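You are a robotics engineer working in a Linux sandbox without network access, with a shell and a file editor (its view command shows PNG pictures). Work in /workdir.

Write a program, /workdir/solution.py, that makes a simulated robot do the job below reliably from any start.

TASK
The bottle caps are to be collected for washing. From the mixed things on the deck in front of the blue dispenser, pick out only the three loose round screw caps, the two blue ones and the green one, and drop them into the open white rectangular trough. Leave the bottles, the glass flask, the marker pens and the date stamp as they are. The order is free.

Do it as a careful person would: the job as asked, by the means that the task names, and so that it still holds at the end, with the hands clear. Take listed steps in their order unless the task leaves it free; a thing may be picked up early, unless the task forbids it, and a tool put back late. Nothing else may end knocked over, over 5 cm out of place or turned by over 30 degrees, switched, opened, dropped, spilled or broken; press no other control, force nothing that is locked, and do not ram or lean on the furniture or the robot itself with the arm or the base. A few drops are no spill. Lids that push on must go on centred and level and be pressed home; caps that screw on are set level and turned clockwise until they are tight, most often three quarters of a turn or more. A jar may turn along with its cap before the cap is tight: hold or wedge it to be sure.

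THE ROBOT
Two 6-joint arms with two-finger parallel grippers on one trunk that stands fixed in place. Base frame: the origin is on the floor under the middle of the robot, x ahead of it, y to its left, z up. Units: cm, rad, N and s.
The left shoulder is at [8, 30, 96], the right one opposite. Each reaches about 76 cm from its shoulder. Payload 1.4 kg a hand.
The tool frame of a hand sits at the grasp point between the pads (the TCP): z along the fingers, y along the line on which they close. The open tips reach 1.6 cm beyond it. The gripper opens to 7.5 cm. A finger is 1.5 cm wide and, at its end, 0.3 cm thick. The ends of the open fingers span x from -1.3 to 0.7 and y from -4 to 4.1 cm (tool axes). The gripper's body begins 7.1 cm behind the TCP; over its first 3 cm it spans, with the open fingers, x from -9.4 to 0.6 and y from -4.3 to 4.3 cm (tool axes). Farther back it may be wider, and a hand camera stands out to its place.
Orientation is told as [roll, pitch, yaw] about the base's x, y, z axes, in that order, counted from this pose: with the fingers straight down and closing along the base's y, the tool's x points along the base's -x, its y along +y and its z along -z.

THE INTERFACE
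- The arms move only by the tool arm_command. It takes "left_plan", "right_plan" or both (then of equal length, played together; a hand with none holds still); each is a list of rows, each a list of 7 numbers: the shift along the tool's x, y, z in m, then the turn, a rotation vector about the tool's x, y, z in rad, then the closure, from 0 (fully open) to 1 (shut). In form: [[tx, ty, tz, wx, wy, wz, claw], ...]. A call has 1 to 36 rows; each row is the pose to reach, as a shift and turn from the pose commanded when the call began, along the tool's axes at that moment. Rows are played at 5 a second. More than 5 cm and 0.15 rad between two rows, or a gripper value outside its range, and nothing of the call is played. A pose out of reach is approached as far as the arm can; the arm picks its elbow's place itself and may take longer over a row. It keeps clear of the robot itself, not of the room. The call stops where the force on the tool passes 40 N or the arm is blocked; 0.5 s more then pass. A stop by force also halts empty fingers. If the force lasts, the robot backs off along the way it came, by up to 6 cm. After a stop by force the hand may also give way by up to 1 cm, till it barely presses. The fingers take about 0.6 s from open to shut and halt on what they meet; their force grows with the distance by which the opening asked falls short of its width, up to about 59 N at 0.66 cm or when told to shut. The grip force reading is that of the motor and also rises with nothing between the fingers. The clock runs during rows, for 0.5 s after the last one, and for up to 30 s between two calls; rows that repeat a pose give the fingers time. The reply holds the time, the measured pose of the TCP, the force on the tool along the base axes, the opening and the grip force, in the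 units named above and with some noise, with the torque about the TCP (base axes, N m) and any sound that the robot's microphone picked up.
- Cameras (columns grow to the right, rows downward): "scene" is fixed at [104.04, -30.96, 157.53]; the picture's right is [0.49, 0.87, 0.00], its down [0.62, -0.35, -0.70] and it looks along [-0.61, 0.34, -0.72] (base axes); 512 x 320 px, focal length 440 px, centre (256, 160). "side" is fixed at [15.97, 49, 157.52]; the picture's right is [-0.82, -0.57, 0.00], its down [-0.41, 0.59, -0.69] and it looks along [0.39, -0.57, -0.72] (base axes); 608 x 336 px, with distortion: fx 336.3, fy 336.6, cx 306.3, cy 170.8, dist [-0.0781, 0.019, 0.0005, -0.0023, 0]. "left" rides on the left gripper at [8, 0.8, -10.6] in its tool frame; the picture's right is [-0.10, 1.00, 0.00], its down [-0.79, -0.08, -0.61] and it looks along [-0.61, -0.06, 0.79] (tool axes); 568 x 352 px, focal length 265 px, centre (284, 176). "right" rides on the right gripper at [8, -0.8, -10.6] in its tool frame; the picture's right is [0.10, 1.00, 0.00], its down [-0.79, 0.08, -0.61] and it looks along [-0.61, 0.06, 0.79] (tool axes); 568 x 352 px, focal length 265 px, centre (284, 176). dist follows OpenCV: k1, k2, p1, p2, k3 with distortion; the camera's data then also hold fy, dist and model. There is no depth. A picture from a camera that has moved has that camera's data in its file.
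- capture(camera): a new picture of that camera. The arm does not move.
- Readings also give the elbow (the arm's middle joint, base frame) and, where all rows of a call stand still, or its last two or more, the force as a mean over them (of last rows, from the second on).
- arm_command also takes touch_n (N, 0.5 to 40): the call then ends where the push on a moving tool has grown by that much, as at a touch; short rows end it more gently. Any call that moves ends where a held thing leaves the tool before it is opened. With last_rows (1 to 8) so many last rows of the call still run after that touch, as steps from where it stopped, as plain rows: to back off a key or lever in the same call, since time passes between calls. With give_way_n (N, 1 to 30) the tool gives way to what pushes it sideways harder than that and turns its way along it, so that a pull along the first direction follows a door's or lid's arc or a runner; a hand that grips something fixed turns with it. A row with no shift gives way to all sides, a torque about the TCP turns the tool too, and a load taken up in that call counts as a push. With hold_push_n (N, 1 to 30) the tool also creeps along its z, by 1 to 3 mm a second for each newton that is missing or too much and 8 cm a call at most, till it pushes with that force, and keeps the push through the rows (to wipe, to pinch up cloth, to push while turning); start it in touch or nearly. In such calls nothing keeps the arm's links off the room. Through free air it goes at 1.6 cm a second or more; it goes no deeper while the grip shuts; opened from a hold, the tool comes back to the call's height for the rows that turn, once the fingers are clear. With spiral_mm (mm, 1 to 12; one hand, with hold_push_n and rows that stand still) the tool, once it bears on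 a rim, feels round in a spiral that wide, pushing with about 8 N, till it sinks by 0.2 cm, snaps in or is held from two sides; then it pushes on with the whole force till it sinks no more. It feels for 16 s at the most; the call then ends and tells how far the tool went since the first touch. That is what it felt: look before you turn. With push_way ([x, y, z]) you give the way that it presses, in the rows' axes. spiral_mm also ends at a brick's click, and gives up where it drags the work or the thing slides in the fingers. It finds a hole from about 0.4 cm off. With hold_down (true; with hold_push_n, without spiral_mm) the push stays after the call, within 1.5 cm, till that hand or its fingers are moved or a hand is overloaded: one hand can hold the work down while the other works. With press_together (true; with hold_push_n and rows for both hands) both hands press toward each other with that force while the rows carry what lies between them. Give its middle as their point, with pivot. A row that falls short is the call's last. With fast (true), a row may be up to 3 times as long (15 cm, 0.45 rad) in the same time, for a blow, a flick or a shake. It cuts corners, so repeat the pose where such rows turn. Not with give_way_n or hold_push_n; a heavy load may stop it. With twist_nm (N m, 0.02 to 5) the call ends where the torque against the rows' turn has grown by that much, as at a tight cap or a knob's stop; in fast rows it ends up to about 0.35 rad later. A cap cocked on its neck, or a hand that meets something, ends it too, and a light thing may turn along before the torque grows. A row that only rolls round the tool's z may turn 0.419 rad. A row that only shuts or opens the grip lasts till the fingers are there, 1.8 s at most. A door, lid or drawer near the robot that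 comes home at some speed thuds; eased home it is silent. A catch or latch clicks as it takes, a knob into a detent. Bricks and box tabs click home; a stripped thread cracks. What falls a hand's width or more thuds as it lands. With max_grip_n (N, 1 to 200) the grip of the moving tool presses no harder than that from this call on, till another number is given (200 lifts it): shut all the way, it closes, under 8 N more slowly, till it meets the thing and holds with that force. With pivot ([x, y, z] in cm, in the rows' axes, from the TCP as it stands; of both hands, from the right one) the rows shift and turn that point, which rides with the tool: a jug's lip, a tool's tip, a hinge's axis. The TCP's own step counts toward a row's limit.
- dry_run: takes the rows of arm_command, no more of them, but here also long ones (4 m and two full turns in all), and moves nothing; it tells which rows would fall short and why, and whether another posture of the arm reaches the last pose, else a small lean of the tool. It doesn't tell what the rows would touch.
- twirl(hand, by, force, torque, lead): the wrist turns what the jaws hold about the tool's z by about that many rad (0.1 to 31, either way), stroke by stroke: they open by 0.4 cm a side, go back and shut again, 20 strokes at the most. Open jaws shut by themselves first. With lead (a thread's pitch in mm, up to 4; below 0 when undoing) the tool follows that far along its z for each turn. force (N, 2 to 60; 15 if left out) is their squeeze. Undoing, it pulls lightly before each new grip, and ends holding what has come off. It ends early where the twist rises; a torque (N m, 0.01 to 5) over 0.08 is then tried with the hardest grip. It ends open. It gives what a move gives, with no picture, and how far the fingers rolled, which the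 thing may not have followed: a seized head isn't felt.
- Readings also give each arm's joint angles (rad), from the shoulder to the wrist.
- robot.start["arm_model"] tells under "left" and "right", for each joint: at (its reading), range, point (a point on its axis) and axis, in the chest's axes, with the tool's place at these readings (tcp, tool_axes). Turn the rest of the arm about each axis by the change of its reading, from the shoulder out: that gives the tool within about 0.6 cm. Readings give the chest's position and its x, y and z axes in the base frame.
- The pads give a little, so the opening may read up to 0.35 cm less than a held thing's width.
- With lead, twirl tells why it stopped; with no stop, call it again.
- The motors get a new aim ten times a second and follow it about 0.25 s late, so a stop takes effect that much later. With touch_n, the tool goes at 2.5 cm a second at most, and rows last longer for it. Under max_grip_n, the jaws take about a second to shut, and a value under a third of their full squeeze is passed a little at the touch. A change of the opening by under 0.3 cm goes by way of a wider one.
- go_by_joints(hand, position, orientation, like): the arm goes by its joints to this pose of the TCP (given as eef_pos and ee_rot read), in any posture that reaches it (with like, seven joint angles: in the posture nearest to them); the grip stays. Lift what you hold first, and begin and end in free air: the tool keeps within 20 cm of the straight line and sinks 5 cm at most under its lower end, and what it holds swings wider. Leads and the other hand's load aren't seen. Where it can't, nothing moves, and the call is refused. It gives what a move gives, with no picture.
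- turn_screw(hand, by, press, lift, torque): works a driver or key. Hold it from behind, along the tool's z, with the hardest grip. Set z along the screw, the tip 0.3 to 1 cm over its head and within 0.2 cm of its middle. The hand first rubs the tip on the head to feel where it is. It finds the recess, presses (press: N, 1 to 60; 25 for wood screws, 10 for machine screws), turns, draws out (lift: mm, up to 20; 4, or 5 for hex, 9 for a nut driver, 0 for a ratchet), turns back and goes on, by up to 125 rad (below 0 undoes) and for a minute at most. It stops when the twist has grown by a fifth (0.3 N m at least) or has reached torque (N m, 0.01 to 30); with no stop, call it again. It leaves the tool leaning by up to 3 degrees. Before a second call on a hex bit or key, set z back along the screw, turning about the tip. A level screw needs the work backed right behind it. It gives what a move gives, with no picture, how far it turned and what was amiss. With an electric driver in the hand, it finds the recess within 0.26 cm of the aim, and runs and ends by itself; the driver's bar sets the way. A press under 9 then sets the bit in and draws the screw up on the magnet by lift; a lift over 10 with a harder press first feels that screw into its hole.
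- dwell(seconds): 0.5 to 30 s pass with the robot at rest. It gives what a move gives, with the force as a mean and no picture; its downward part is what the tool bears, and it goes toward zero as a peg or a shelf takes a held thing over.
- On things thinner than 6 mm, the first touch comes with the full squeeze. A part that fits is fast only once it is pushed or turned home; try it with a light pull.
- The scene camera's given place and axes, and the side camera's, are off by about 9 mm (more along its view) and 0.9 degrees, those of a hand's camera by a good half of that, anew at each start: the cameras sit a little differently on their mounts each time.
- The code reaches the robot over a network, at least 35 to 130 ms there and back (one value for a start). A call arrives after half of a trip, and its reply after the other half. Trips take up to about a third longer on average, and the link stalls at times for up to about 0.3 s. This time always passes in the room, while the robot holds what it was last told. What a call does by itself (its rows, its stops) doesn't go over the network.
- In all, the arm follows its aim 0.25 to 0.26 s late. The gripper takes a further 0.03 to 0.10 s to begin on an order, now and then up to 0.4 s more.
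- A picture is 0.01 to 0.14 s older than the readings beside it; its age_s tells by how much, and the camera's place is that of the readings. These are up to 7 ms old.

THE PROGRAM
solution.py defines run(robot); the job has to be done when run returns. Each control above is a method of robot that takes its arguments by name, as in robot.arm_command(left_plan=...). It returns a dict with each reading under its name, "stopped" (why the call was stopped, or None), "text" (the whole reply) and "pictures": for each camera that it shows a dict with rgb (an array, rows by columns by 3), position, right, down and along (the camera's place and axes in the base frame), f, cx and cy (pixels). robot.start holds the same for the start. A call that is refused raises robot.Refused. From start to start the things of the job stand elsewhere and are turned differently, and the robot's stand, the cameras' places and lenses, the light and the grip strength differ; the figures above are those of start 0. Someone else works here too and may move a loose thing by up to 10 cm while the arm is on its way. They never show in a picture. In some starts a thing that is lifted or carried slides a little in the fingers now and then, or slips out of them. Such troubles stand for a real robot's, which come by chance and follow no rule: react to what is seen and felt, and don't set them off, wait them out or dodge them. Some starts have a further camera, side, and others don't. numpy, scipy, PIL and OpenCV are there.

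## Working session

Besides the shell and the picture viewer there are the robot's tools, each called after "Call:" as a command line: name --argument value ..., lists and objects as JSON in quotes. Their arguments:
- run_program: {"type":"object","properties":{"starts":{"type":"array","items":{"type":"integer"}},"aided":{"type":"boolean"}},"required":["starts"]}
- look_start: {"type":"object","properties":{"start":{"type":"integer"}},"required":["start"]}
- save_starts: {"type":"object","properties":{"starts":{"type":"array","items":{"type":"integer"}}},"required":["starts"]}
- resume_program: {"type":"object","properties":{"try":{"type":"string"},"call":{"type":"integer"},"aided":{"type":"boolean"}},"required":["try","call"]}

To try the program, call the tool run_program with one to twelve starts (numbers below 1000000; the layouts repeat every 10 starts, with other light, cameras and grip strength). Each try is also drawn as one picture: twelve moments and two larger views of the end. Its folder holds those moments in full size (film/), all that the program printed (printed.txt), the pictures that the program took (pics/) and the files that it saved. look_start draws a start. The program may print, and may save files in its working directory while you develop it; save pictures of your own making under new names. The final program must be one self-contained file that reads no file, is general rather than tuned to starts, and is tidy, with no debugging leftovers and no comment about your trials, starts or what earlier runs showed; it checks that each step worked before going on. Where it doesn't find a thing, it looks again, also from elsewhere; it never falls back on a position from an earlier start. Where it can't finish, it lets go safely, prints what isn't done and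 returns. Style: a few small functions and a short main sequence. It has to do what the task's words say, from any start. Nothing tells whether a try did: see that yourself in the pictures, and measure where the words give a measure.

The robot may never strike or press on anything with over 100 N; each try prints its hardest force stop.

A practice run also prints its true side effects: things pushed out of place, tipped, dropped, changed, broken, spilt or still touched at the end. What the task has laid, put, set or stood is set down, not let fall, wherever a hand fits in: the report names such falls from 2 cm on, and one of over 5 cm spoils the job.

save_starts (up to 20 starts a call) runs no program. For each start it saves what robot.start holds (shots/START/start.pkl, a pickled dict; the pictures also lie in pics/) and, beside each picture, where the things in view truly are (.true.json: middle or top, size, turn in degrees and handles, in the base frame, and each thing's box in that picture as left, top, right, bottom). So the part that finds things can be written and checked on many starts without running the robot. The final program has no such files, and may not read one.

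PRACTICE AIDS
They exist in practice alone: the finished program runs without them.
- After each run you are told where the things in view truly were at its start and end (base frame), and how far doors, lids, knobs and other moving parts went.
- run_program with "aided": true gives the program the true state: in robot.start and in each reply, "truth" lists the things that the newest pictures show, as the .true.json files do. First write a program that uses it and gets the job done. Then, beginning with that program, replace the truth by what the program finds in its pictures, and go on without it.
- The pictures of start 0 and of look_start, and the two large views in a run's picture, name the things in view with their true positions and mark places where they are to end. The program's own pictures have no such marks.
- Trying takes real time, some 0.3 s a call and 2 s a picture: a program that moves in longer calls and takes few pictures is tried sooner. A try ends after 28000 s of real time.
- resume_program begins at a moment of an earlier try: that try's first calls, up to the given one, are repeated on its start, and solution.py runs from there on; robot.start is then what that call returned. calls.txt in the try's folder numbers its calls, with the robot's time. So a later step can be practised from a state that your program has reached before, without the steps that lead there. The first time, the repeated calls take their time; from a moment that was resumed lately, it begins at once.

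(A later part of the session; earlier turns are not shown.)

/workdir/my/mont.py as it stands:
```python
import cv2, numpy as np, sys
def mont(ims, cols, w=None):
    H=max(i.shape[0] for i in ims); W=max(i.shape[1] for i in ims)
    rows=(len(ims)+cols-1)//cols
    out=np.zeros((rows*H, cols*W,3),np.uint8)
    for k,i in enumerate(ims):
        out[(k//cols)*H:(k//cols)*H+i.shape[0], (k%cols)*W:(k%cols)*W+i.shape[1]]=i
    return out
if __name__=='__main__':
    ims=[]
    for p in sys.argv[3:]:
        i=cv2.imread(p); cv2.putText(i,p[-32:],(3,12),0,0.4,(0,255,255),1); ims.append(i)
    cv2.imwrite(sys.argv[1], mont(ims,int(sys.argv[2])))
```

View /workdir/my/a.png

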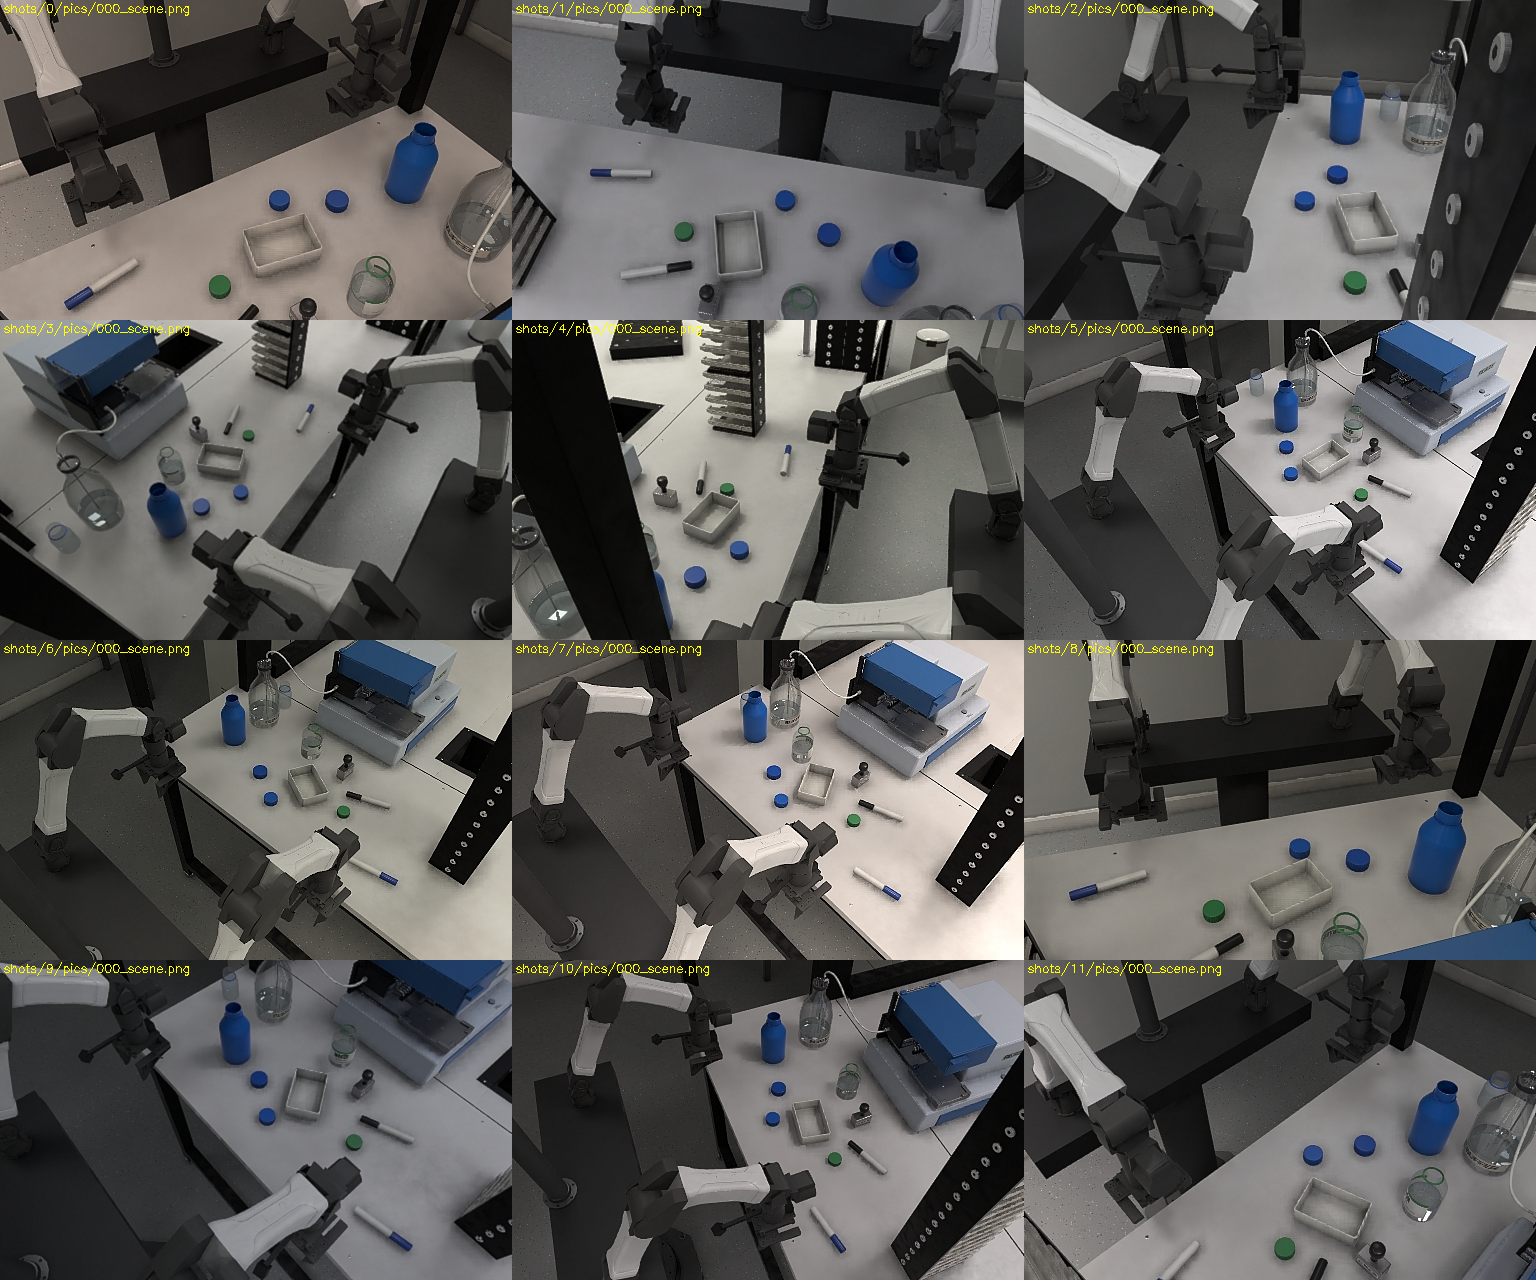

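View /workdir/my/b.png

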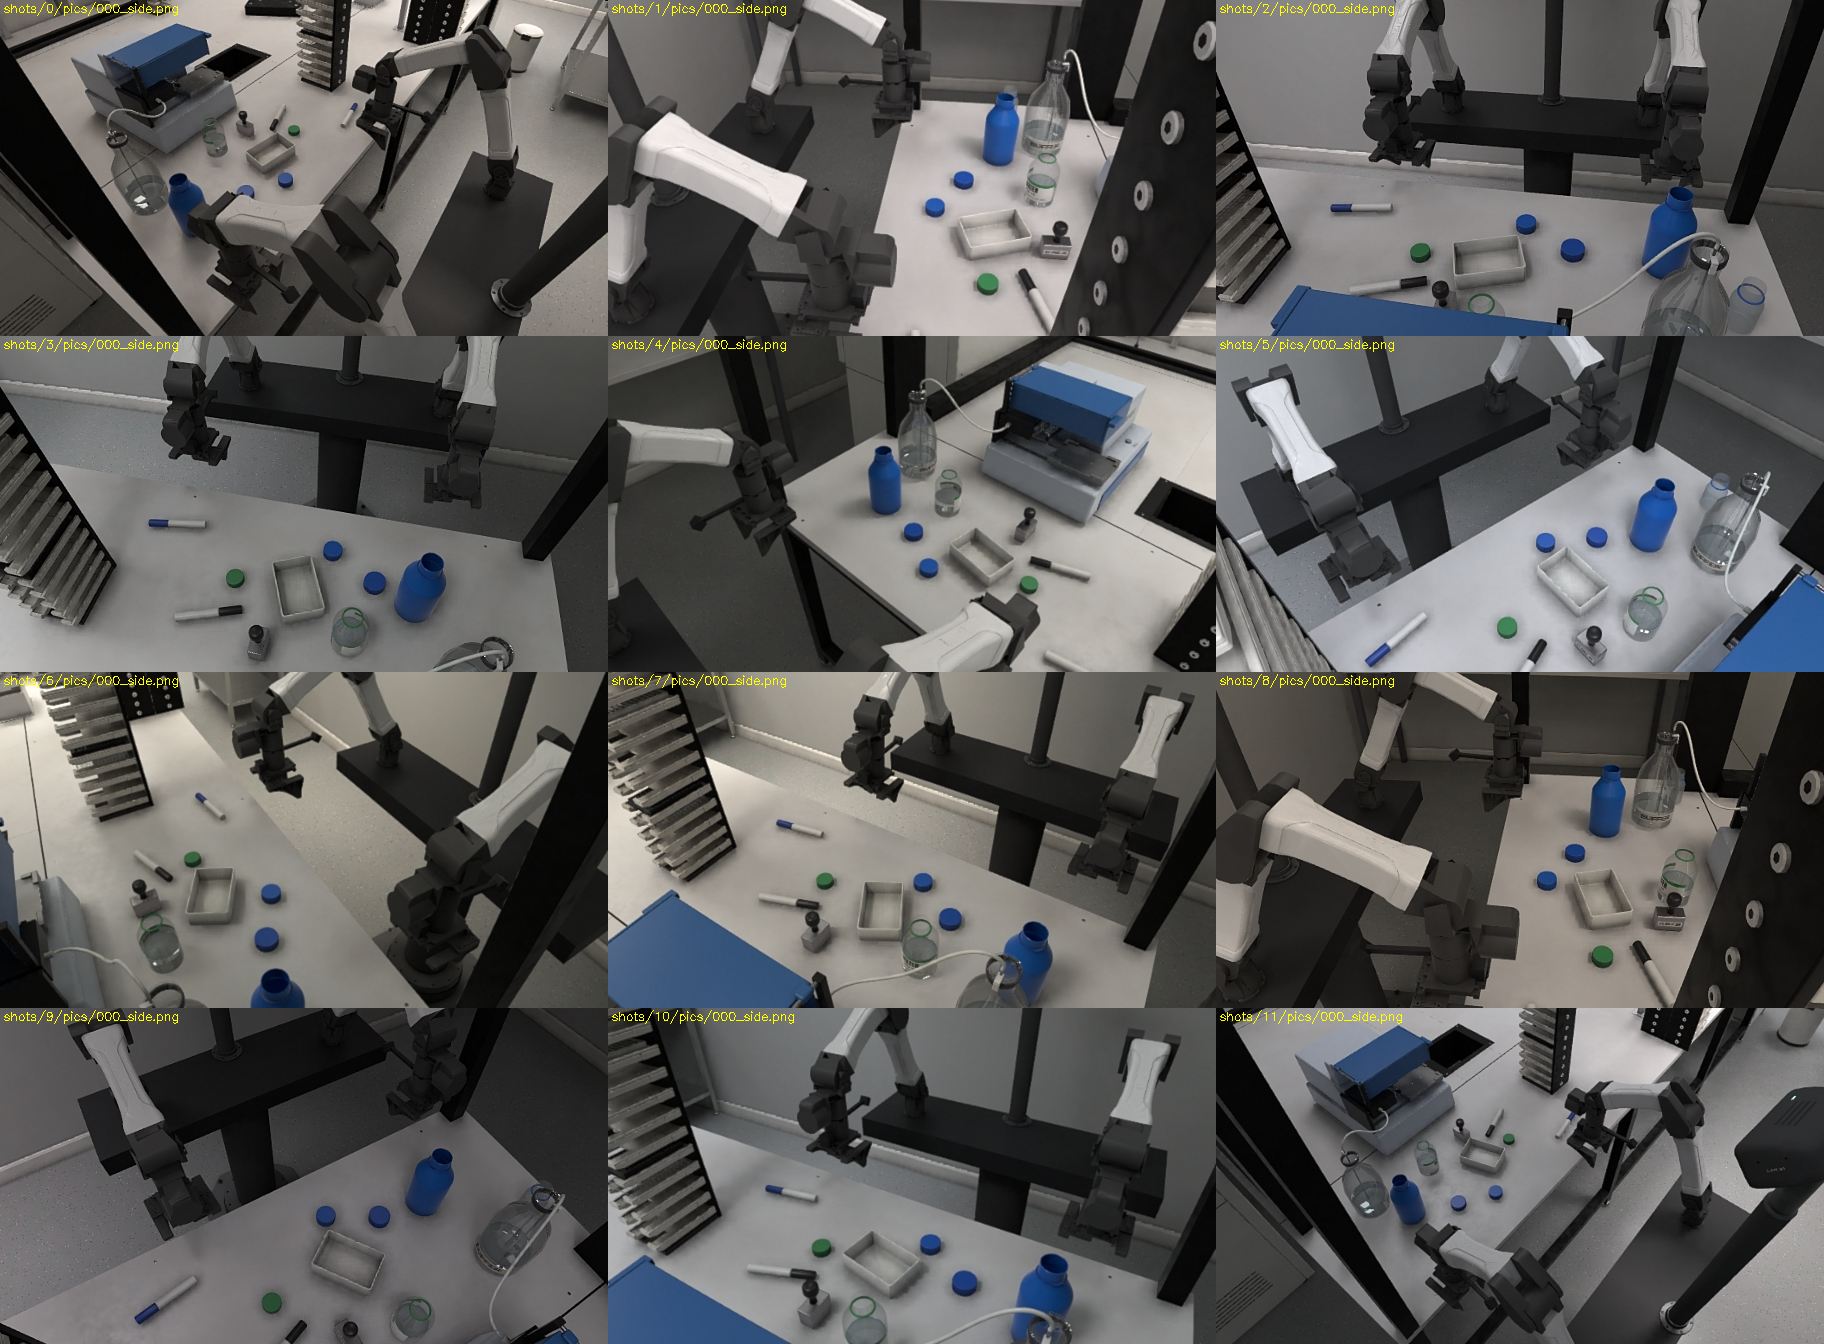

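```bash
cd /workdir; python3 -c "
import pickle, json, glob
for i in range(20):
    s=pickle.load(open(f'shots/{i}/start.pkl','rb'))
    T={}
    for f in glob.glob(f'shots/{i}/pics/*.true.json'):
        for t in json.load(open(f))['things']: T[t['name']]=t
    print(i, s['left_eef_pos'], s['right_eef_pos'], s['chest position'], list(s['pictures']), s['pictures']['scene']['position'], s['pictures']['scene']['f'])
    if i<12:
      for n in sorted(T): print('    ',n,T[n]['centre'],T[n]['size'],T[n]['yaw'],T[n]['tilt'],T[n]['foot_top_z'])
"
```

```text
0 [39.93, 30.32, 88.47] [39.72, -29.89, 88.44] [-0.01, 0.0, 96.0] ['scene', 'right', 'left', 'side'] [104.04 -30.96 157.53] 439.6
     black marker cap [75.2, -16.6, 86.9] [1.8, 1.8, 4.5] 20.0 90 [85.9, 87.9]
     black marker pen [77.0, -21.5, 86.9] [1.8, 1.8, 11.8] 20.0 90 [85.9, 87.9]
     blue bottle [67.0, 25.4, 94.6] [8.0, 8.0, 17.3] -99.0 0 [86.0, 103.3]
     blue marker cap [57.9, -39.9, 86.9] [1.8, 1.8, 4.5] 10.0 90 [85.9, 87.9]
     blue marker pen [57.0, -34.8, 86.9] [1.8, 1.8, 11.8] 10.0 90 [85.9, 87.9]
     narrow blue screw cap [57.0, 1.0, 87.0] [4.2, 4.2, 2.0] 0.0 0 [86.0, 88.0]
     sterile water bottle cap [68.0, -18.0, 86.8] [3.8, 3.8, 1.7] 0.0 0 [86.0, 87.7]
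     tall glass flask [82.8, 27.7, 98.5] [10.8, 10.5, 25.0] 0.0 0 [86.0, 111.0]
     white reagent trough [66.7, -4.6, 88.0] [12.7, 8.5, 4.0] -101.0 0 [86.0, 90.0]
     wide blue screw cap [63.0, 11.0, 87.0] [4.6, 4.6, 2.0] 0.0 0 [86.0, 88.0]
1 [39.73, 30.34, 88.54] [39.75, -30.31, 88.43] [0.0, -0.01, 96.01] ['scene', 'right', 'left', 'side'] [102.8    4.47 169.97] 439.6
     black marker cap [75.2, -16.6, 86.9] [1.8, 1.8, 4.5] 20.0 90 [85.9, 87.9]
     black marker pen [77.0, -21.5, 86.9] [1.8, 1.8, 11.8] 20.0 90 [85.9, 87.9]
     blue bottle [71.4, 22.1, 94.6] [8.0, 8.0, 17.3] 168.0 0 [86.0, 103.3]
     blue marker cap [57.9, -39.9, 86.9] [1.8, 1.8, 4.5] 10.0 90 [85.9, 87.9]
     blue marker pen [57.0, -34.8, 86.9] [1.8, 1.8, 11.8] 10.0 90 [85.9, 87.9]
     narrow blue screw cap [57.0, 1.0, 87.0] [4.2, 4.2, 2.0] 0.0 0 [86.0, 88.0]
     small blue-capped bottle [75.0, 42.6, 90.6] [5.2, 5.2, 9.3] 127.0 0 [86.0, 95.3]
     sterile water bottle cap [68.0, -18.0, 86.8] [3.8, 3.8, 1.7] 0.0 0 [86.0, 87.7]
     tall glass flask [82.8, 27.7, 98.5] [10.8, 10.5, 25.0] 0.0 0 [86.0, 111.0]
     white reagent trough [69.2, -6.5, 88.0] [12.7, 8.5, 4.0] -162.0 0 [86.0, 90.0]
     wide blue screw cap [63.0, 11.0, 87.0] [4.6, 4.6, 2.0] 0.0 0 [86.0, 88.0]
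2 [39.51, 30.31, 88.65] [39.74, -29.91, 88.44] [-0.02, -0.01, 96.02] ['scene', 'right', 'left', 'side'] [ 64.34 -67.76 147.24] 439.6
     black marker cap [75.2, -16.6, 86.9] [1.8, 1.8, 4.5] 20.0 90 [85.9, 87.9]
     black marker pen [77.0, -21.5, 86.9] [1.8, 1.8, 11.8] 20.0 90 [85.9, 87.9]
     blue bottle [63.6, 28.1, 94.6] [8.0, 8.0, 17.3] -33.0 0 [86.0, 103.3]
     blue marker cap [57.9, -39.9, 86.9] [1.8, 1.8, 4.5] 10.0 90 [85.9, 87.9]
     blue marker pen [57.0, -34.8, 86.9] [1.8, 1.8, 11.8] 10.0 90 [85.9, 87.9]
     narrow blue screw cap [57.0, 1.0, 87.0] [4.2, 4.2, 2.0] 0.0 0 [86.0, 88.0]
     small blue-capped bottle [74.8, 39.6, 90.6] [5.2, 5.2, 9.3] 53.0 0 [86.0, 95.3]
     sterile water bottle cap [68.0, -18.0, 86.8] [3.8, 3.8, 1.7] 0.0 0 [86.0, 87.7]
     tall glass flask [82.8, 27.7, 98.5] [10.8, 10.5, 25.0] 0.0 0 [86.0, 111.0]
     white reagent trough [69.2, -4.2, 88.0] [12.7, 8.5, 4.0] 108.0 0 [86.0, 90.0]
     wide blue screw cap [63.0, 11.0, 87.0] [4.6, 4.6, 2.0] 0.0 0 [86.0, 88.0]
3 [39.82, 30.32, 88.54] [39.69, -30.2, 88.44] [-0.01, 0.01, 96.0] ['scene', 'right', 'left', 'side'] [ 28.3   46.42 166.97] 337.7
     black marker cap [80.2, -11.6, 86.9] [1.8, 1.8, 4.5] 20.0 90 [85.9, 87.9]
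     black marker pen [82.0, -16.5, 86.9] [1.8, 1.8, 11.8] 20.0 90 [85.9, 87.9]
     blue bottle [71.1, 24.4, 94.6] [8.0, 8.0, 17.3] 176.0 0 [86.0, 103.3]
     blue marker cap [62.9, -34.9, 86.9] [1.8, 1.8, 4.5] 10.0 90 [85.9, 87.9]
     blue marker pen [62.0, -29.8, 86.9] [1.8, 1.8, 11.8] 10.0 90 [85.9, 87.9]
     narrow blue screw cap [62.0, 6.0, 87.0] [4.2, 4.2, 2.0] 0.0 0 [86.0, 88.0]
     sterile water bottle cap [73.0, -13.0, 86.8] [3.8, 3.8, 1.7] 0.0 0 [86.0, 87.7]
     white reagent trough [73.2, 0.6, 88.0] [12.7, 8.5, 4.0] -156.0 0 [86.0, 90.0]
     wide blue screw cap [68.0, 16.0, 87.0] [4.6, 4.6, 2.0] 0.0 0 [86.0, 88.0]
4 [39.38, 29.92, 88.88] [39.79, -29.95, 88.44] [-0.0, 0.02, 96.01] ['scene', 'right', 'left', 'side'] [ 33.89  56.06 160.08] 439.6
     black marker cap [80.2, -21.6, 86.9] [1.8, 1.8, 4.5] 20.0 90 [85.9, 87.9]
     black marker pen [82.0, -26.5, 86.9] [1.8, 1.8, 11.8] 20.0 90 [85.9, 87.9]
     blue bottle [71.1, 18.4, 94.6] [8.0, 8.0, 17.3] 94.0 0 [86.0, 103.3]
     blue marker cap [62.9, -44.9, 86.9] [1.8, 1.8, 4.5] 10.0 90 [85.9, 87.9]
     blue marker pen [62.0, -39.8, 86.9] [1.8, 1.8, 11.8] 10.0 90 [85.9, 87.9]
     narrow blue screw cap [62.0, -4.0, 87.0] [4.2, 4.2, 2.0] 0.0 0 [86.0, 88.0]
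     sterile water bottle cap [73.0, -23.0, 86.8] [3.8, 3.8, 1.7] 0.0 0 [86.0, 87.7]
     white reagent trough [71.8, -11.1, 88.0] [12.7, 8.5, 4.0] 81.0 0 [86.0, 90.0]
     wide blue screw cap [68.0, 6.0, 87.0] [4.6, 4.6, 2.0] 0.0 0 [86.0, 88.0]
5 [39.94, 30.3, 88.5] [39.74, -29.95, 88.45] [0.01, 0.01, 96.0] ['scene', 'right', 'left', 'side'] [  2.35 -65.28 185.54] 439.6
     black marker cap [75.2, -11.6, 86.9] [1.8, 1.8, 4.5] 20.0 90 [85.9, 87.9]
     black marker pen [77.0, -16.5, 86.9] [1.8, 1.8, 11.8] 20.0 90 [85.9, 87.9]
     blue bottle [70.0, 25.1, 94.6] [8.0, 8.0, 17.3] 36.0 0 [86.0, 103.3]
     blue marker cap [57.9, -34.9, 86.9] [1.8, 1.8, 4.5] 10.0 90 [85.9, 87.9]
     blue marker pen [57.0, -29.8, 86.9] [1.8, 1.8, 11.8] 10.0 90 [85.9, 87.9]
     narrow blue screw cap [57.0, 6.0, 87.0] [4.2, 4.2, 2.0] 0.0 0 [86.0, 88.0]
     small blue-capped bottle [72.8, 46.2, 90.6] [5.2, 5.2, 9.3] -12.0 0 [86.0, 95.3]
     sterile water bottle cap [68.0, -13.0, 86.8] [3.8, 3.8, 1.7] 0.0 0 [86.0, 87.7]
     tall glass flask [82.8, 32.7, 98.5] [10.8, 10.5, 25.0] 0.0 0 [86.0, 111.0]
     white reagent trough [68.4, 3.2, 88.0] [12.7, 8.5, 4.0] 0.0 0 [86.0, 90.0]
     wide blue screw cap [63.0, 16.0, 87.0] [4.6, 4.6, 2.0] 0.0 0 [86.0, 88.0]
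6 [39.73, 29.95, 88.59] [39.9, -29.99, 88.45] [-0.01, 0.0, 96.0] ['scene', 'right', 'left', 'side'] [ -2.18 -54.68 189.61] 439.6
     black marker cap [80.2, -16.6, 86.9] [1.8, 1.8, 4.5] 20.0 90 [85.9, 87.9]
     black marker pen [82.0, -21.5, 86.9] [1.8, 1.8, 11.8] 20.0 90 [85.9, 87.9]
     blue bottle [74.1, 28.7, 94.6] [8.0, 8.0, 17.3] 82.0 0 [86.0, 103.3]
     blue marker cap [62.9, -39.9, 86.9] [1.8, 1.8, 4.5] 10.0 90 [85.9, 87.9]
     blue marker pen [62.0, -34.8, 86.9] [1.8, 1.8, 11.8] 10.0 90 [85.9, 87.9]
     narrow blue screw cap [62.0, 1.0, 87.0] [4.2, 4.2, 2.0] 0.0 0 [86.0, 88.0]
     sterile water bottle cap [73.0, -18.0, 86.8] [3.8, 3.8, 1.7] 0.0 0 [86.0, 87.7]
     white reagent trough [73.2, -4.1, 88.0] [12.7, 8.5, 4.0] -119.0 0 [86.0, 90.0]
     wide blue screw cap [68.0, 11.0, 87.0] [4.6, 4.6, 2.0] 0.0 0 [86.0, 88.0]
7 [39.82, 30.03, 88.54] [39.67, -29.96, 88.42] [0.01, -0.0, 96.01] ['scene', 'right', 'left', 'side'] [  3.37 -61.47 188.97] 439.6
     black marker cap [80.2, -21.6, 86.9] [1.8, 1.8, 4.5] 20.0 90 [85.9, 87.9]
     black marker pen [82.0, -26.5, 86.9] [1.8, 1.8, 11.8] 20.0 90 [85.9, 87.9]
     blue bottle [75.2, 23.6, 94.6] [8.0, 8.0, 17.3] 155.0 0 [86.0, 103.3]
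     blue marker cap [62.9, -44.9, 86.9] [1.8, 1.8, 4.5] 10.0 90 [85.9, 87.9]
     blue marker pen [62.0, -39.8, 86.9] [1.8, 1.8, 11.8] 10.0 90 [85.9, 87.9]
     narrow blue screw cap [62.0, -4.0, 87.0] [4.2, 4.2, 2.0] 0.0 0 [86.0, 88.0]
     small blue-capped bottle [80.9, 34.6, 90.6] [5.2, 5.2, 9.3] 127.0 0 [86.0, 95.3]
     sterile water bottle cap [73.0, -23.0, 86.8] [3.8, 3.8, 1.7] 0.0 0 [86.0, 87.7]
     white reagent trough [74.0, -6.8, 88.0] [12.7, 8.5, 4.0] -150.0 0 [86.0, 90.0]
     wide blue screw cap [68.0, 6.0, 87.0] [4.6, 4.6, 2.0] 0.0 0 [86.0, 88.0]
8 [39.85, 30.29, 88.59] [39.85, -30.03, 88.42] [-0.03, 0.01, 96.01] ['scene', 'right', 'left', 'side'] [117.74 -20.31 148.51] 439.6
     black marker cap [75.2, -16.6, 86.9] [1.8, 1.8, 4.5] 20.0 90 [85.9, 87.9]
     black marker pen [77.0, -21.5, 86.9] [1.8, 1.8, 11.8] 20.0 90 [85.9, 87.9]
     blue bottle [70.4, 22.4, 94.6] [8.0, 8.0, 17.3] 89.0 0 [86.0, 103.3]
     blue marker cap [57.9, -39.9, 86.9] [1.8, 1.8, 4.5] 10.0 90 [85.9, 87.9]
     blue marker pen [57.0, -34.8, 86.9] [1.8, 1.8, 11.8] 10.0 90 [85.9, 87.9]
     narrow blue screw cap [57.0, 1.0, 87.0] [4.2, 4.2, 2.0] 0.0 0 [86.0, 88.0]
     sterile water bottle cap [68.0, -18.0, 86.8] [3.8, 3.8, 1.7] 0.0 0 [86.0, 87.7]
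     tall glass flask [82.8, 27.7, 98.5] [10.8, 10.5, 25.0] 0.0 0 [86.0, 111.0]
     white reagent trough [68.3, -4.3, 88.0] [12.7, 8.5, 4.0] -75.0 0 [86.0, 90.0]
     wide blue screw cap [63.0, 11.0, 87.0] [4.6, 4.6, 2.0] 0.0 0 [86.0, 88.0]
9 [39.72, 29.88, 88.53] [39.73, -30.3, 88.44] [-0.0, 0.01, 96.01] ['scene', 'right', 'left', 'side'] [ 24.07 -39.64 169.06] 377.8
     black marker cap [75.2, -21.6, 86.9] [1.8, 1.8, 4.5] 20.0 90 [85.9, 87.9]
     black marker pen [77.0, -26.5, 86.9] [1.8, 1.8, 11.8] 20.0 90 [85.9, 87.9]
     blue bottle [64.4, 17.1, 94.6] [8.0, 8.0, 17.3] 123.0 0 [86.0, 103.3]
     blue marker cap [57.9, -44.9, 86.9] [1.8, 1.8, 4.5] 10.0 90 [85.9, 87.9]
     blue marker pen [57.0, -39.8, 86.9] [1.8, 1.8, 11.8] 10.0 90 [85.9, 87.9]
     date stamp [81.0, -14.0, 90.2] [5.4, 2.8, 8.4] 0.0 0 [86.0, 94.4]
     narrow blue screw cap [57.0, -4.0, 87.0] [4.2, 4.2, 2.0] 0.0 0 [86.0, 88.0]
     small blue-capped bottle [78.1, 36.8, 90.6] [5.2, 5.2, 9.3] -101.0 0 [86.0, 95.3]
     sterile water bottle cap [68.0, -23.0, 86.8] [3.8, 3.8, 1.7] 0.0 0 [86.0, 87.7]
     tall glass flask [82.8, 22.7, 98.5] [10.8, 10.5, 25.0] 0.0 0 [86.0, 111.0]
     white reagent trough [68.7, -6.0, 88.0] [12.7, 8.5, 4.0] 34.0 0 [86.0, 90.0]
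     wide blue screw cap [63.0, 6.0, 87.0] [4.6, 4.6, 2.0] 0.0 0 [86.0, 88.0]
10 [39.97, 30.04, 88.43] [39.7, -30.29, 88.43] [0.01, 0.02, 95.99] ['scene', 'right', 'left', 'side'] [ 26.82 -68.41 194.36] 439.6
     black marker cap [75.2, -16.6, 86.9] [1.8, 1.8, 4.5] 20.0 90 [85.9, 87.9]
     black marker pen [77.0, -21.5, 86.9] [1.8, 1.8, 11.8] 20.0 90 [85.9, 87.9]
     blue bottle [67.0, 25.4, 94.6] [8.0, 8.0, 17.3] -99.0 0 [86.0, 103.3]
     blue marker cap [57.9, -39.9, 86.9] [1.8, 1.8, 4.5] 10.0 90 [85.9, 87.9]
     blue marker pen [57.0, -34.8, 86.9] [1.8, 1.8, 11.8] 10.0 90 [85.9, 87.9]
     narrow blue screw cap [57.0, 1.0, 87.0] [4.2, 4.2, 2.0] 0.0 0 [86.0, 88.0]
     sterile water bottle cap [68.0, -18.0, 86.8] [3.8, 3.8, 1.7] 0.0 0 [86.0, 87.7]
     tall glass flask [82.8, 27.7, 98.5] [10.8, 10.5, 25.0] 0.0 0 [86.0, 111.0]
     white reagent trough [66.7, -4.6, 88.0] [12.7, 8.5, 4.0] -101.0 0 [86.0, 90.0]
     wide blue screw cap [63.0, 11.0, 87.0] [4.6, 4.6, 2.0] 0.0 0 [86.0, 88.0]
11 [39.72, 29.95, 88.52] [39.77, -29.96, 88.41] [-0.01, -0.01, 96.01] ['scene', 'right', 'left', 'side'] [ 92.78 -40.95 163.08] 439.6
     black marker cap [75.2, -16.6, 86.9] [1.8, 1.8, 4.5] 20.0 90 [85.9, 87.9]
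     black marker pen [77.0, -21.5, 86.9] [1.8, 1.8, 11.8] 20.0 90 [85.9, 87.9]
     blue bottle [71.4, 22.1, 94.6] [8.0, 8.0, 17.3] 168.0 0 [86.0, 103.3]
     blue marker cap [57.9, -39.9, 86.9] [1.8, 1.8, 4.5] 10.0 90 [85.9, 87.9]
     blue marker pen [57.0, -34.8, 86.9] [1.8, 1.8, 11.8] 10.0 90 [85.9, 87.9]
     narrow blue screw cap [57.0, 1.0, 87.0] [4.2, 4.2, 2.0] 0.0 0 [86.0, 88.0]
     small blue-capped bottle [75.0, 42.6, 90.6] [5.2, 5.2, 9.3] 127.0 0 [86.0, 95.3]
     sterile water bottle cap [68.0, -18.0, 86.8] [3.8, 3.8, 1.7] 0.0 0 [86.0, 87.7]
     tall glass flask [82.8, 27.7, 98.5] [10.8, 10.5, 25.0] 0.0 0 [86.0, 111.0]
     white reagent trough [69.2, -6.5, 88.0] [12.7, 8.5, 4.0] -162.0 0 [86.0, 90.0]
     wide blue screw cap [63.0, 11.0, 87.0] [4.6, 4.6, 2.0] 0.0 0 [86.0, 88.0]
12 [39.62, 29.95, 88.66] [39.75, -29.94, 88.42] [0.01, 0.0, 96.01] ['scene', 'right', 'left', 'side'] [ 32.02  51.8  162.9 ] 439.6
13 [39.86, 30.3, 88.61] [39.68, -30.29, 88.45] [0.01, -0.0, 96.0] ['scene', 'right', 'left', 'side'] [ -0.3  -63.49 185.22] 439.6
14 [39.63, 30.28, 88.85] [39.77, -29.95, 88.4] [-0.0, -0.0, 95.99] ['scene', 'right', 'left', 'side'] [ 22.12  56.17 153.91] 322.1
15 [39.94, 29.95, 88.49] [39.72, -30.03, 88.48] [0.01, 0.0, 96.01] ['scene', 'right', 'left', 'side'] [ 56.04 -66.07 151.16] 439.6
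16 [39.75, 30.01, 88.57] [39.9, -30.23, 88.46] [-0.0, -0.0, 96.0] ['scene', 'right', 'left', 'side'] [  9.58  75.1  181.27] 439.6
17 [39.84, 30.33, 88.53] [39.67, -29.96, 88.42] [-0.01, 0.0, 95.99] ['scene', 'right', 'left', 'side'] [121.18  22.53 156.32] 439.6
18 [39.8, 30.0, 88.51] [39.87, -30.27, 88.45] [-0.0, 0.0, 96.02] ['scene', 'right', 'left', 'side'] [ 74.63  60.64 153.12] 439.6
19 [39.76, 30.01, 88.54] [39.74, -30.07, 88.46] [-0.0, -0.0, 96.0] ['scene', 'right', 'left', 'side'] [ 15.23  47.09 157.87] 329.8
```

```bash
cd /workdir; cat > my/z.py <<'E'
import cv2, numpy as np, pickle
from mont import mont
def proj(c,P):
    d=np.asarray(P,float)-c['position']; z=d@c['along']
    return np.stack([c['cx']+c['f']*(d@c['right'])/z, c['cy']+c['f']*(d@c['down'])/z],-1)
ims=[]
for i,cam,h in [(2,'scene','left'),(4,'scene','right'),(9,'scene','left'),(8,'side','left'),(6,'side','right'),(1,'side','left')]:
    s=pickle.load(open(f'shots/{i}/start.pkl','rb')); c=s['pictures'][cam]
    p=np.array(s[h+'_eef_pos']); u=proj(c,p+[0,0,9]).astype(int)
    im=np.pad(c['rgb'][...,::-1],((100,100),(100,100),(0,0)))[u[1]+40:u[1]+160,u[0]+40:u[0]+160]
    im=(255*(im/255.)**0.5).astype(np.uint8)
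    im=cv2.resize(im,None,fx=4,fy=4,interpolation=cv2.INTER_CUBIC)
    for q in [p,s['pictures'][h]['position']]:
        v=((proj(c,q)-u+60)*4).astype(int); cv2.circle(im,tuple(map(int,v)),3,(0,0,255),-1)
    print(c['f']/np.linalg.norm(p-c['position'])*4,'px/cm')
    ims.append(im)
cv2.imwrite('my/a.png',mont(ims,3))
E
python3 my/z.py
```

```text
15.04112817403383 px/cm
15.686987286154226 px/cm
14.053550135800593 px/cm
14.716659655806247 px/cm
14.161310615396635 px/cm
14.58710092269061 px/cm
```

View /workdir/my/a.png

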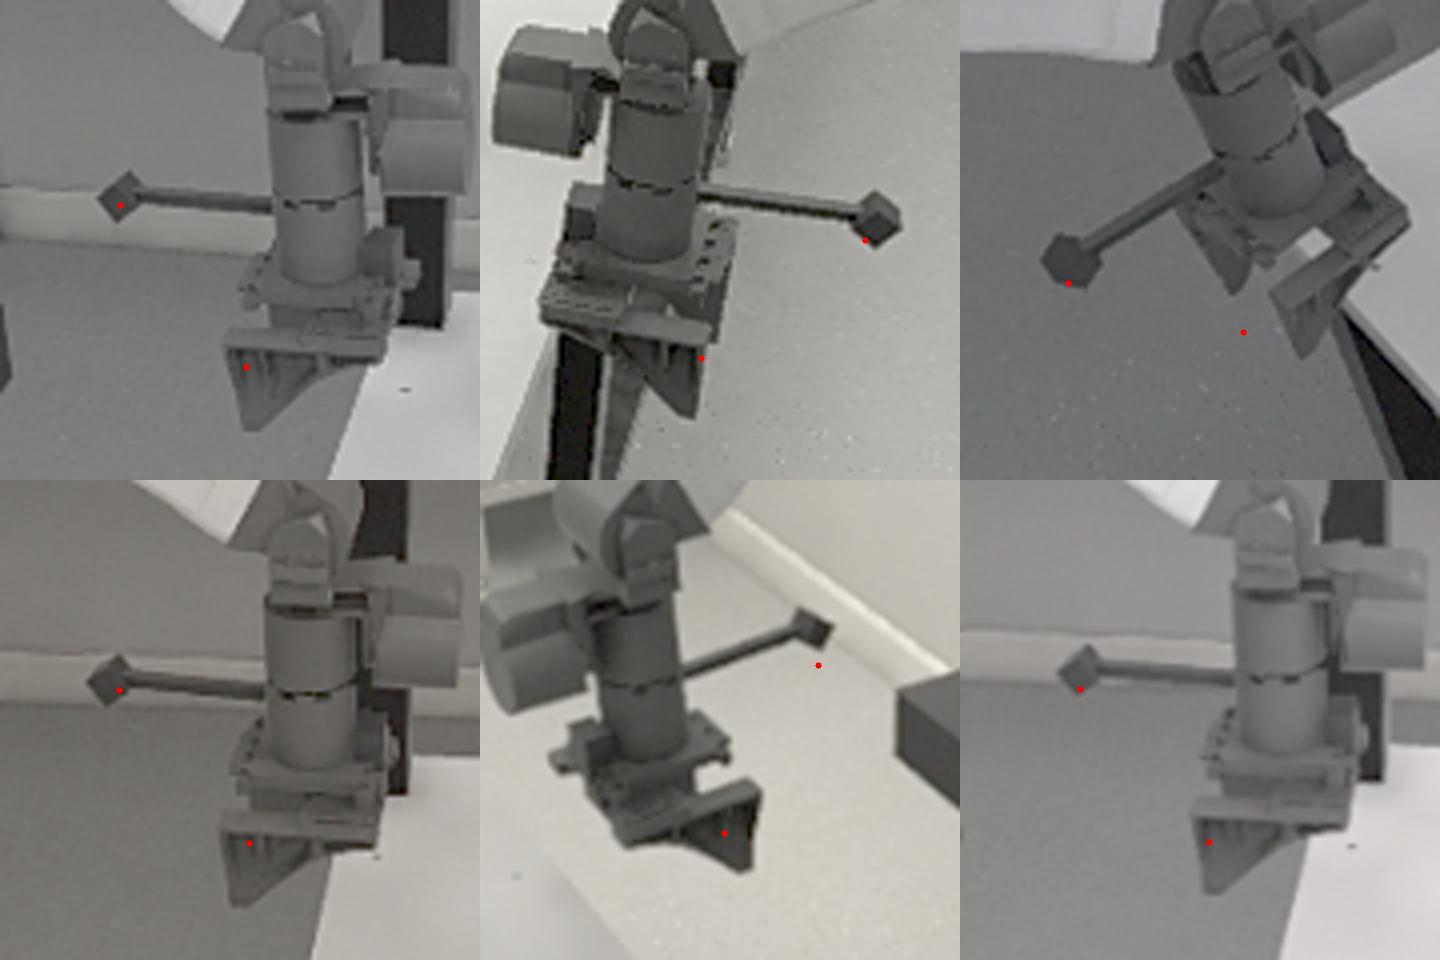

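```bash
cd /workdir; cat > solution.py <<'E'
import numpy as np, pickle, time
from scipy.spatial.transform import Rotation as Rot
R0=np.diag([-1.,1,-1])
LOG=[]
def orient(az,tilt): return Rot.from_euler('ZY',[az,-tilt]).as_matrix()@R0
class Arm:
    def __init__(s,robot,h):
        s.robot,s.h,s.r,s.claw=robot,h,robot.start,0.
        s.cp,s.cR=s.p,s.R
    @property
    def p(s): return np.array(s.r[s.h+'_eef_pos'])
    @property
    def R(s): return Rot.from_euler('xyz',s.r[s.h+'_ee_rot']).as_matrix()@R0
    def move(s,p,R,claw=None,step=2.5,hold=1,**kw):
        if claw is not None: s.claw=claw
        d=s.cR.T@(np.array(p)-s.cp); w=Rot.from_matrix(s.cR.T@R).as_rotvec()
        n=int(max(1,np.ceil(np.linalg.norm(d)/step),np.ceil(np.linalg.norm(w)/0.1)))
        rows=[[*(d*k/n/100),*(w*k/n),s.claw] for k in list(range(1,n+1))+[n]*hold]
        s.r=s.robot.arm_command(**{s.h+'_plan':rows},**kw)
        s.cp,s.cR=np.array(p,float),R
        print(s.h,'t',s.r['t'],'goal',np.round(p,1),'err',np.round(s.p-p,2),'rot',np.round(np.degrees(Rot.from_matrix(s.R@R.T).as_rotvec()),1),'F',s.r[s.h+'_ft_force'],'q',s.r[s.h+'_joint angles'],s.r['stopped'],list(s.r.get('pictures',{})))
    def shot(s,cam=None):
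        r=s.robot.capture(camera=cam or s.h); LOG.append((s.h,cam or s.h,r)); return r
def run(robot):
    T={t['name']:t for t in robot.start['truth']} if isinstance(robot.start['truth'],list) else None
    print(type(robot.start['truth']), str(robot.start['truth'])[:300])
    for h,sg,name in (('right',-1,'sterile water bottle cap'),('left',1,'wide blue screw cap')):
        a=Arm(robot,h)
        base=np.array([6,30*sg])
        c=np.array(T[name]['centre']); az=np.arctan2(*(c[:2]-base)[::-1]); u=np.array([np.cos(az),np.sin(az),0])
        a.move(a.cp+[0,0,14],a.cR)
        print(a.r['text'])
        a.move([45,16*sg,110],orient(-sg*0.5,0.3)); r=a.shot(); print(r['text'], r.keys())
        a.move([50,12*sg,106],orient(-sg*0.5,0.45)); a.shot()
        a.move(c-u*12+[0,0,12],orient(az,0.5)); a.shot()
        a.move(c-u*8+[0,0,8],orient(az,0.65)); a.shot()
        a.move(c-u*4+[0,0,6],orient(az,0.8)); a.shot()
        a.move(c-u*1+[0,0,5],orient(az,0.87)); a.shot(); a.shot('scene'); a.shot('side')
        print(robot.dry_run(**{h+'_plan':[[0,0,0.05,0,0,0,0],[0,0,0.10,0,0,0,0]]})['text'])
        a.move(c-u*10+[0,0,10],orient(az,0.6),claw=1); a.shot()
        a.move([40,30*sg,104],orient(0,0),claw=0)
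    pickle.dump(LOG,open('log.pkl','wb'))
E
```

```text
(no output)
```

Call:
run_program --starts '[3]' --aided true

```text
start 3: the program ran to its end; ended at 29 s after 38 calls; force stops 2, the hardest at 45 N; side effects: none; picture: runs/002_start3/film.png
truly, at the start (base frame, cm): wide blue screw cap middle [68.0, 16.0, 87.0], turned 0.0 degrees; white reagent trough middle [73.2, 0.6, 88.0], turned -156.0 degrees; narrow blue screw cap middle [62.0, 6.0, 87.0], turned 0.0 degrees; sterile water bottle cap middle [73.0, -13.0, 86.8], turned 0.0 degrees; blue marker pen middle [62.0, -29.8, 86.9], turned 10.0 degrees; blue marker cap middle [62.9, -34.9, 86.9], turned 10.0 degrees; blue bottle middle [71.1, 24.4, 94.6], turned 176.0 degrees; black marker pen middle [82.0, -16.5, 86.9], turned 20.0 degrees; black marker cap middle [80.2, -11.6, 86.9], turned 20.0 degrees
truly, at the end (base frame, cm): wide blue screw cap middle [68.0, 16.0, 87.0], turned 0.0 degrees; white reagent trough middle [73.2, 0.6, 88.0], turned -156.0 degrees; narrow blue screw cap middle [62.0, 6.0, 87.0], turned 0.0 degrees; sterile water bottle cap middle [73.0, -13.0, 86.8], turned 0.0 degrees; blue marker pen middle [62.0, -29.8, 86.9], turned 10.0 degrees; blue marker cap middle [62.9, -34.9, 86.9], turned 10.0 degrees; blue bottle middle [71.1, 24.4, 94.6], turned 176.0 degrees
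-0.003, 0.438, 0.0, 1.159, 1.531, 1.58, -0.003] None []
t: 16.9
left_eef_pos: [39.77, 30.27, 101.2]
left_ee_rot: [0.009, -0.014, 0.0]
left_ft_force: [-0.5, 0.7, 0.5]
left_wrist_torque: [-0.01, 0.05, -0.04]
left_grip_width: 7.5
left_finger_force: 0.0
left_joint angles: [-0.003, 0.438, 0.0, 1.159, 1.531, 1.58, -0.003]
left_elbow: [19.58, 29.95, 119.8]
left hand out of reach, approached as far as the arm can: row 6 (row 6: joint 4 at its end (1 is at the shoulder); short by 1.4 cm and 0.0 rad)
right_eef_pos: [37.26, -35.59, 99.46]
right_ee_rot: [-0.061, 0.07, -0.272]
right_ft_force: [4.0, -0.6, 1.7]
right_wrist_torque: [-0.01, -0.03, 0.04]
right_grip_width: 7.51
right_finger_force: 0.1
right_joint angles: [-0.164, 0.426, 0.0, 1.264, 1.527, 1.623, 0.108]
right_elbow: [18.72, -32.1, 120.3]
left joints allow a turn about the tool's z of: [2.094, -2.094]
chest position: [-0.0, 0.01, 95.99]
chest axes: [[1.0, 0.0, 0.0], [0.0, 1.0, 0.0], [0.0, 0.0, 1.0]]
stops so far: 1, the hardest at 40 N
left t 18.1 goal [ 45  16 110] err [-3.96 10.44 -7.03] rot [ 3.4 11.1 20.9] F [-3.6, 0.6, -2.3] q [0.101, 0.436, 0.0, 1.077, 1.531, 1.562, -0.031] None []
taken dict_keys(['stopped', 'text', 'taken', 'truth', 'pictures'])
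left t 19.7 goal [ 50  12 106] err [-3.79 12.48 -7.52] rot [ 2.9 10.5 20.6] F [-0.3, 0.6, 1.7] q [0.133, 0.454, 0.0, 1.234, 1.19, 1.56, -0.003] None []
left t 21.5 goal [56.3 18.6 99. ] err [-7.93 14.09 -7.87] rot [ 2.8 10.5 19.9] F [-0.7, 0.2, 1.0] q [-0.047, 0.485, 0.0, 1.484, 0.859, 1.632, 0.061] None []
left t 23.0 goal [60.2 17.8 95. ] err [-9.66 15.38 -7.02] rot [ 2.4 12.5 19.4] F [-1.0, -0.1, 12.8] q [-0.056, 0.497, 0.0, 1.62, 0.597, 1.623, 0.042] None []
left t 24.2 goal [64.1 16.9 93. ] err [-13.3   16.25  -5.44] rot [ 2.6 18.5 16.8] F [-15.5, 0.9, 30.8] q [-0.061, 0.476, 0.0, 1.679, 0.513, 1.595, -0.002] None []
left t 25.2 goal [67.  16.2 92. ] err [-17.79  16.58  -4.28] rot [ 2.8 26.5 15.3] F [-0.1, -0.5, 5.4] q [-0.063, 0.468, 0.0, 1.667, 0.599, 1.573, -0.017] stopped in row 2 (left hand): the force on the tool passed its limit at 45 N (the readings are from after the stop); the commanded pose is now the measured one []
every row is in reach
left t 27.3 goal [58.2 18.2 97. ] err [-13.78  14.42  -2.28] rot [ 2.7 23.5 16. ] F [-1.4, -1.1, -1.8] q [-0.061, 0.436, 0.0, 1.407, 1.11, 1.585, -0.005] None []
left t 28.7 goal [ 40  30 104] err [-1.62  4.75 -3.74] rot [1.7 1.9 7.6] F [4.4, 0.0, 0.6] q [-0.129, 0.429, 0.0, 1.216, 1.525, 1.602, 0.005] None []
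```

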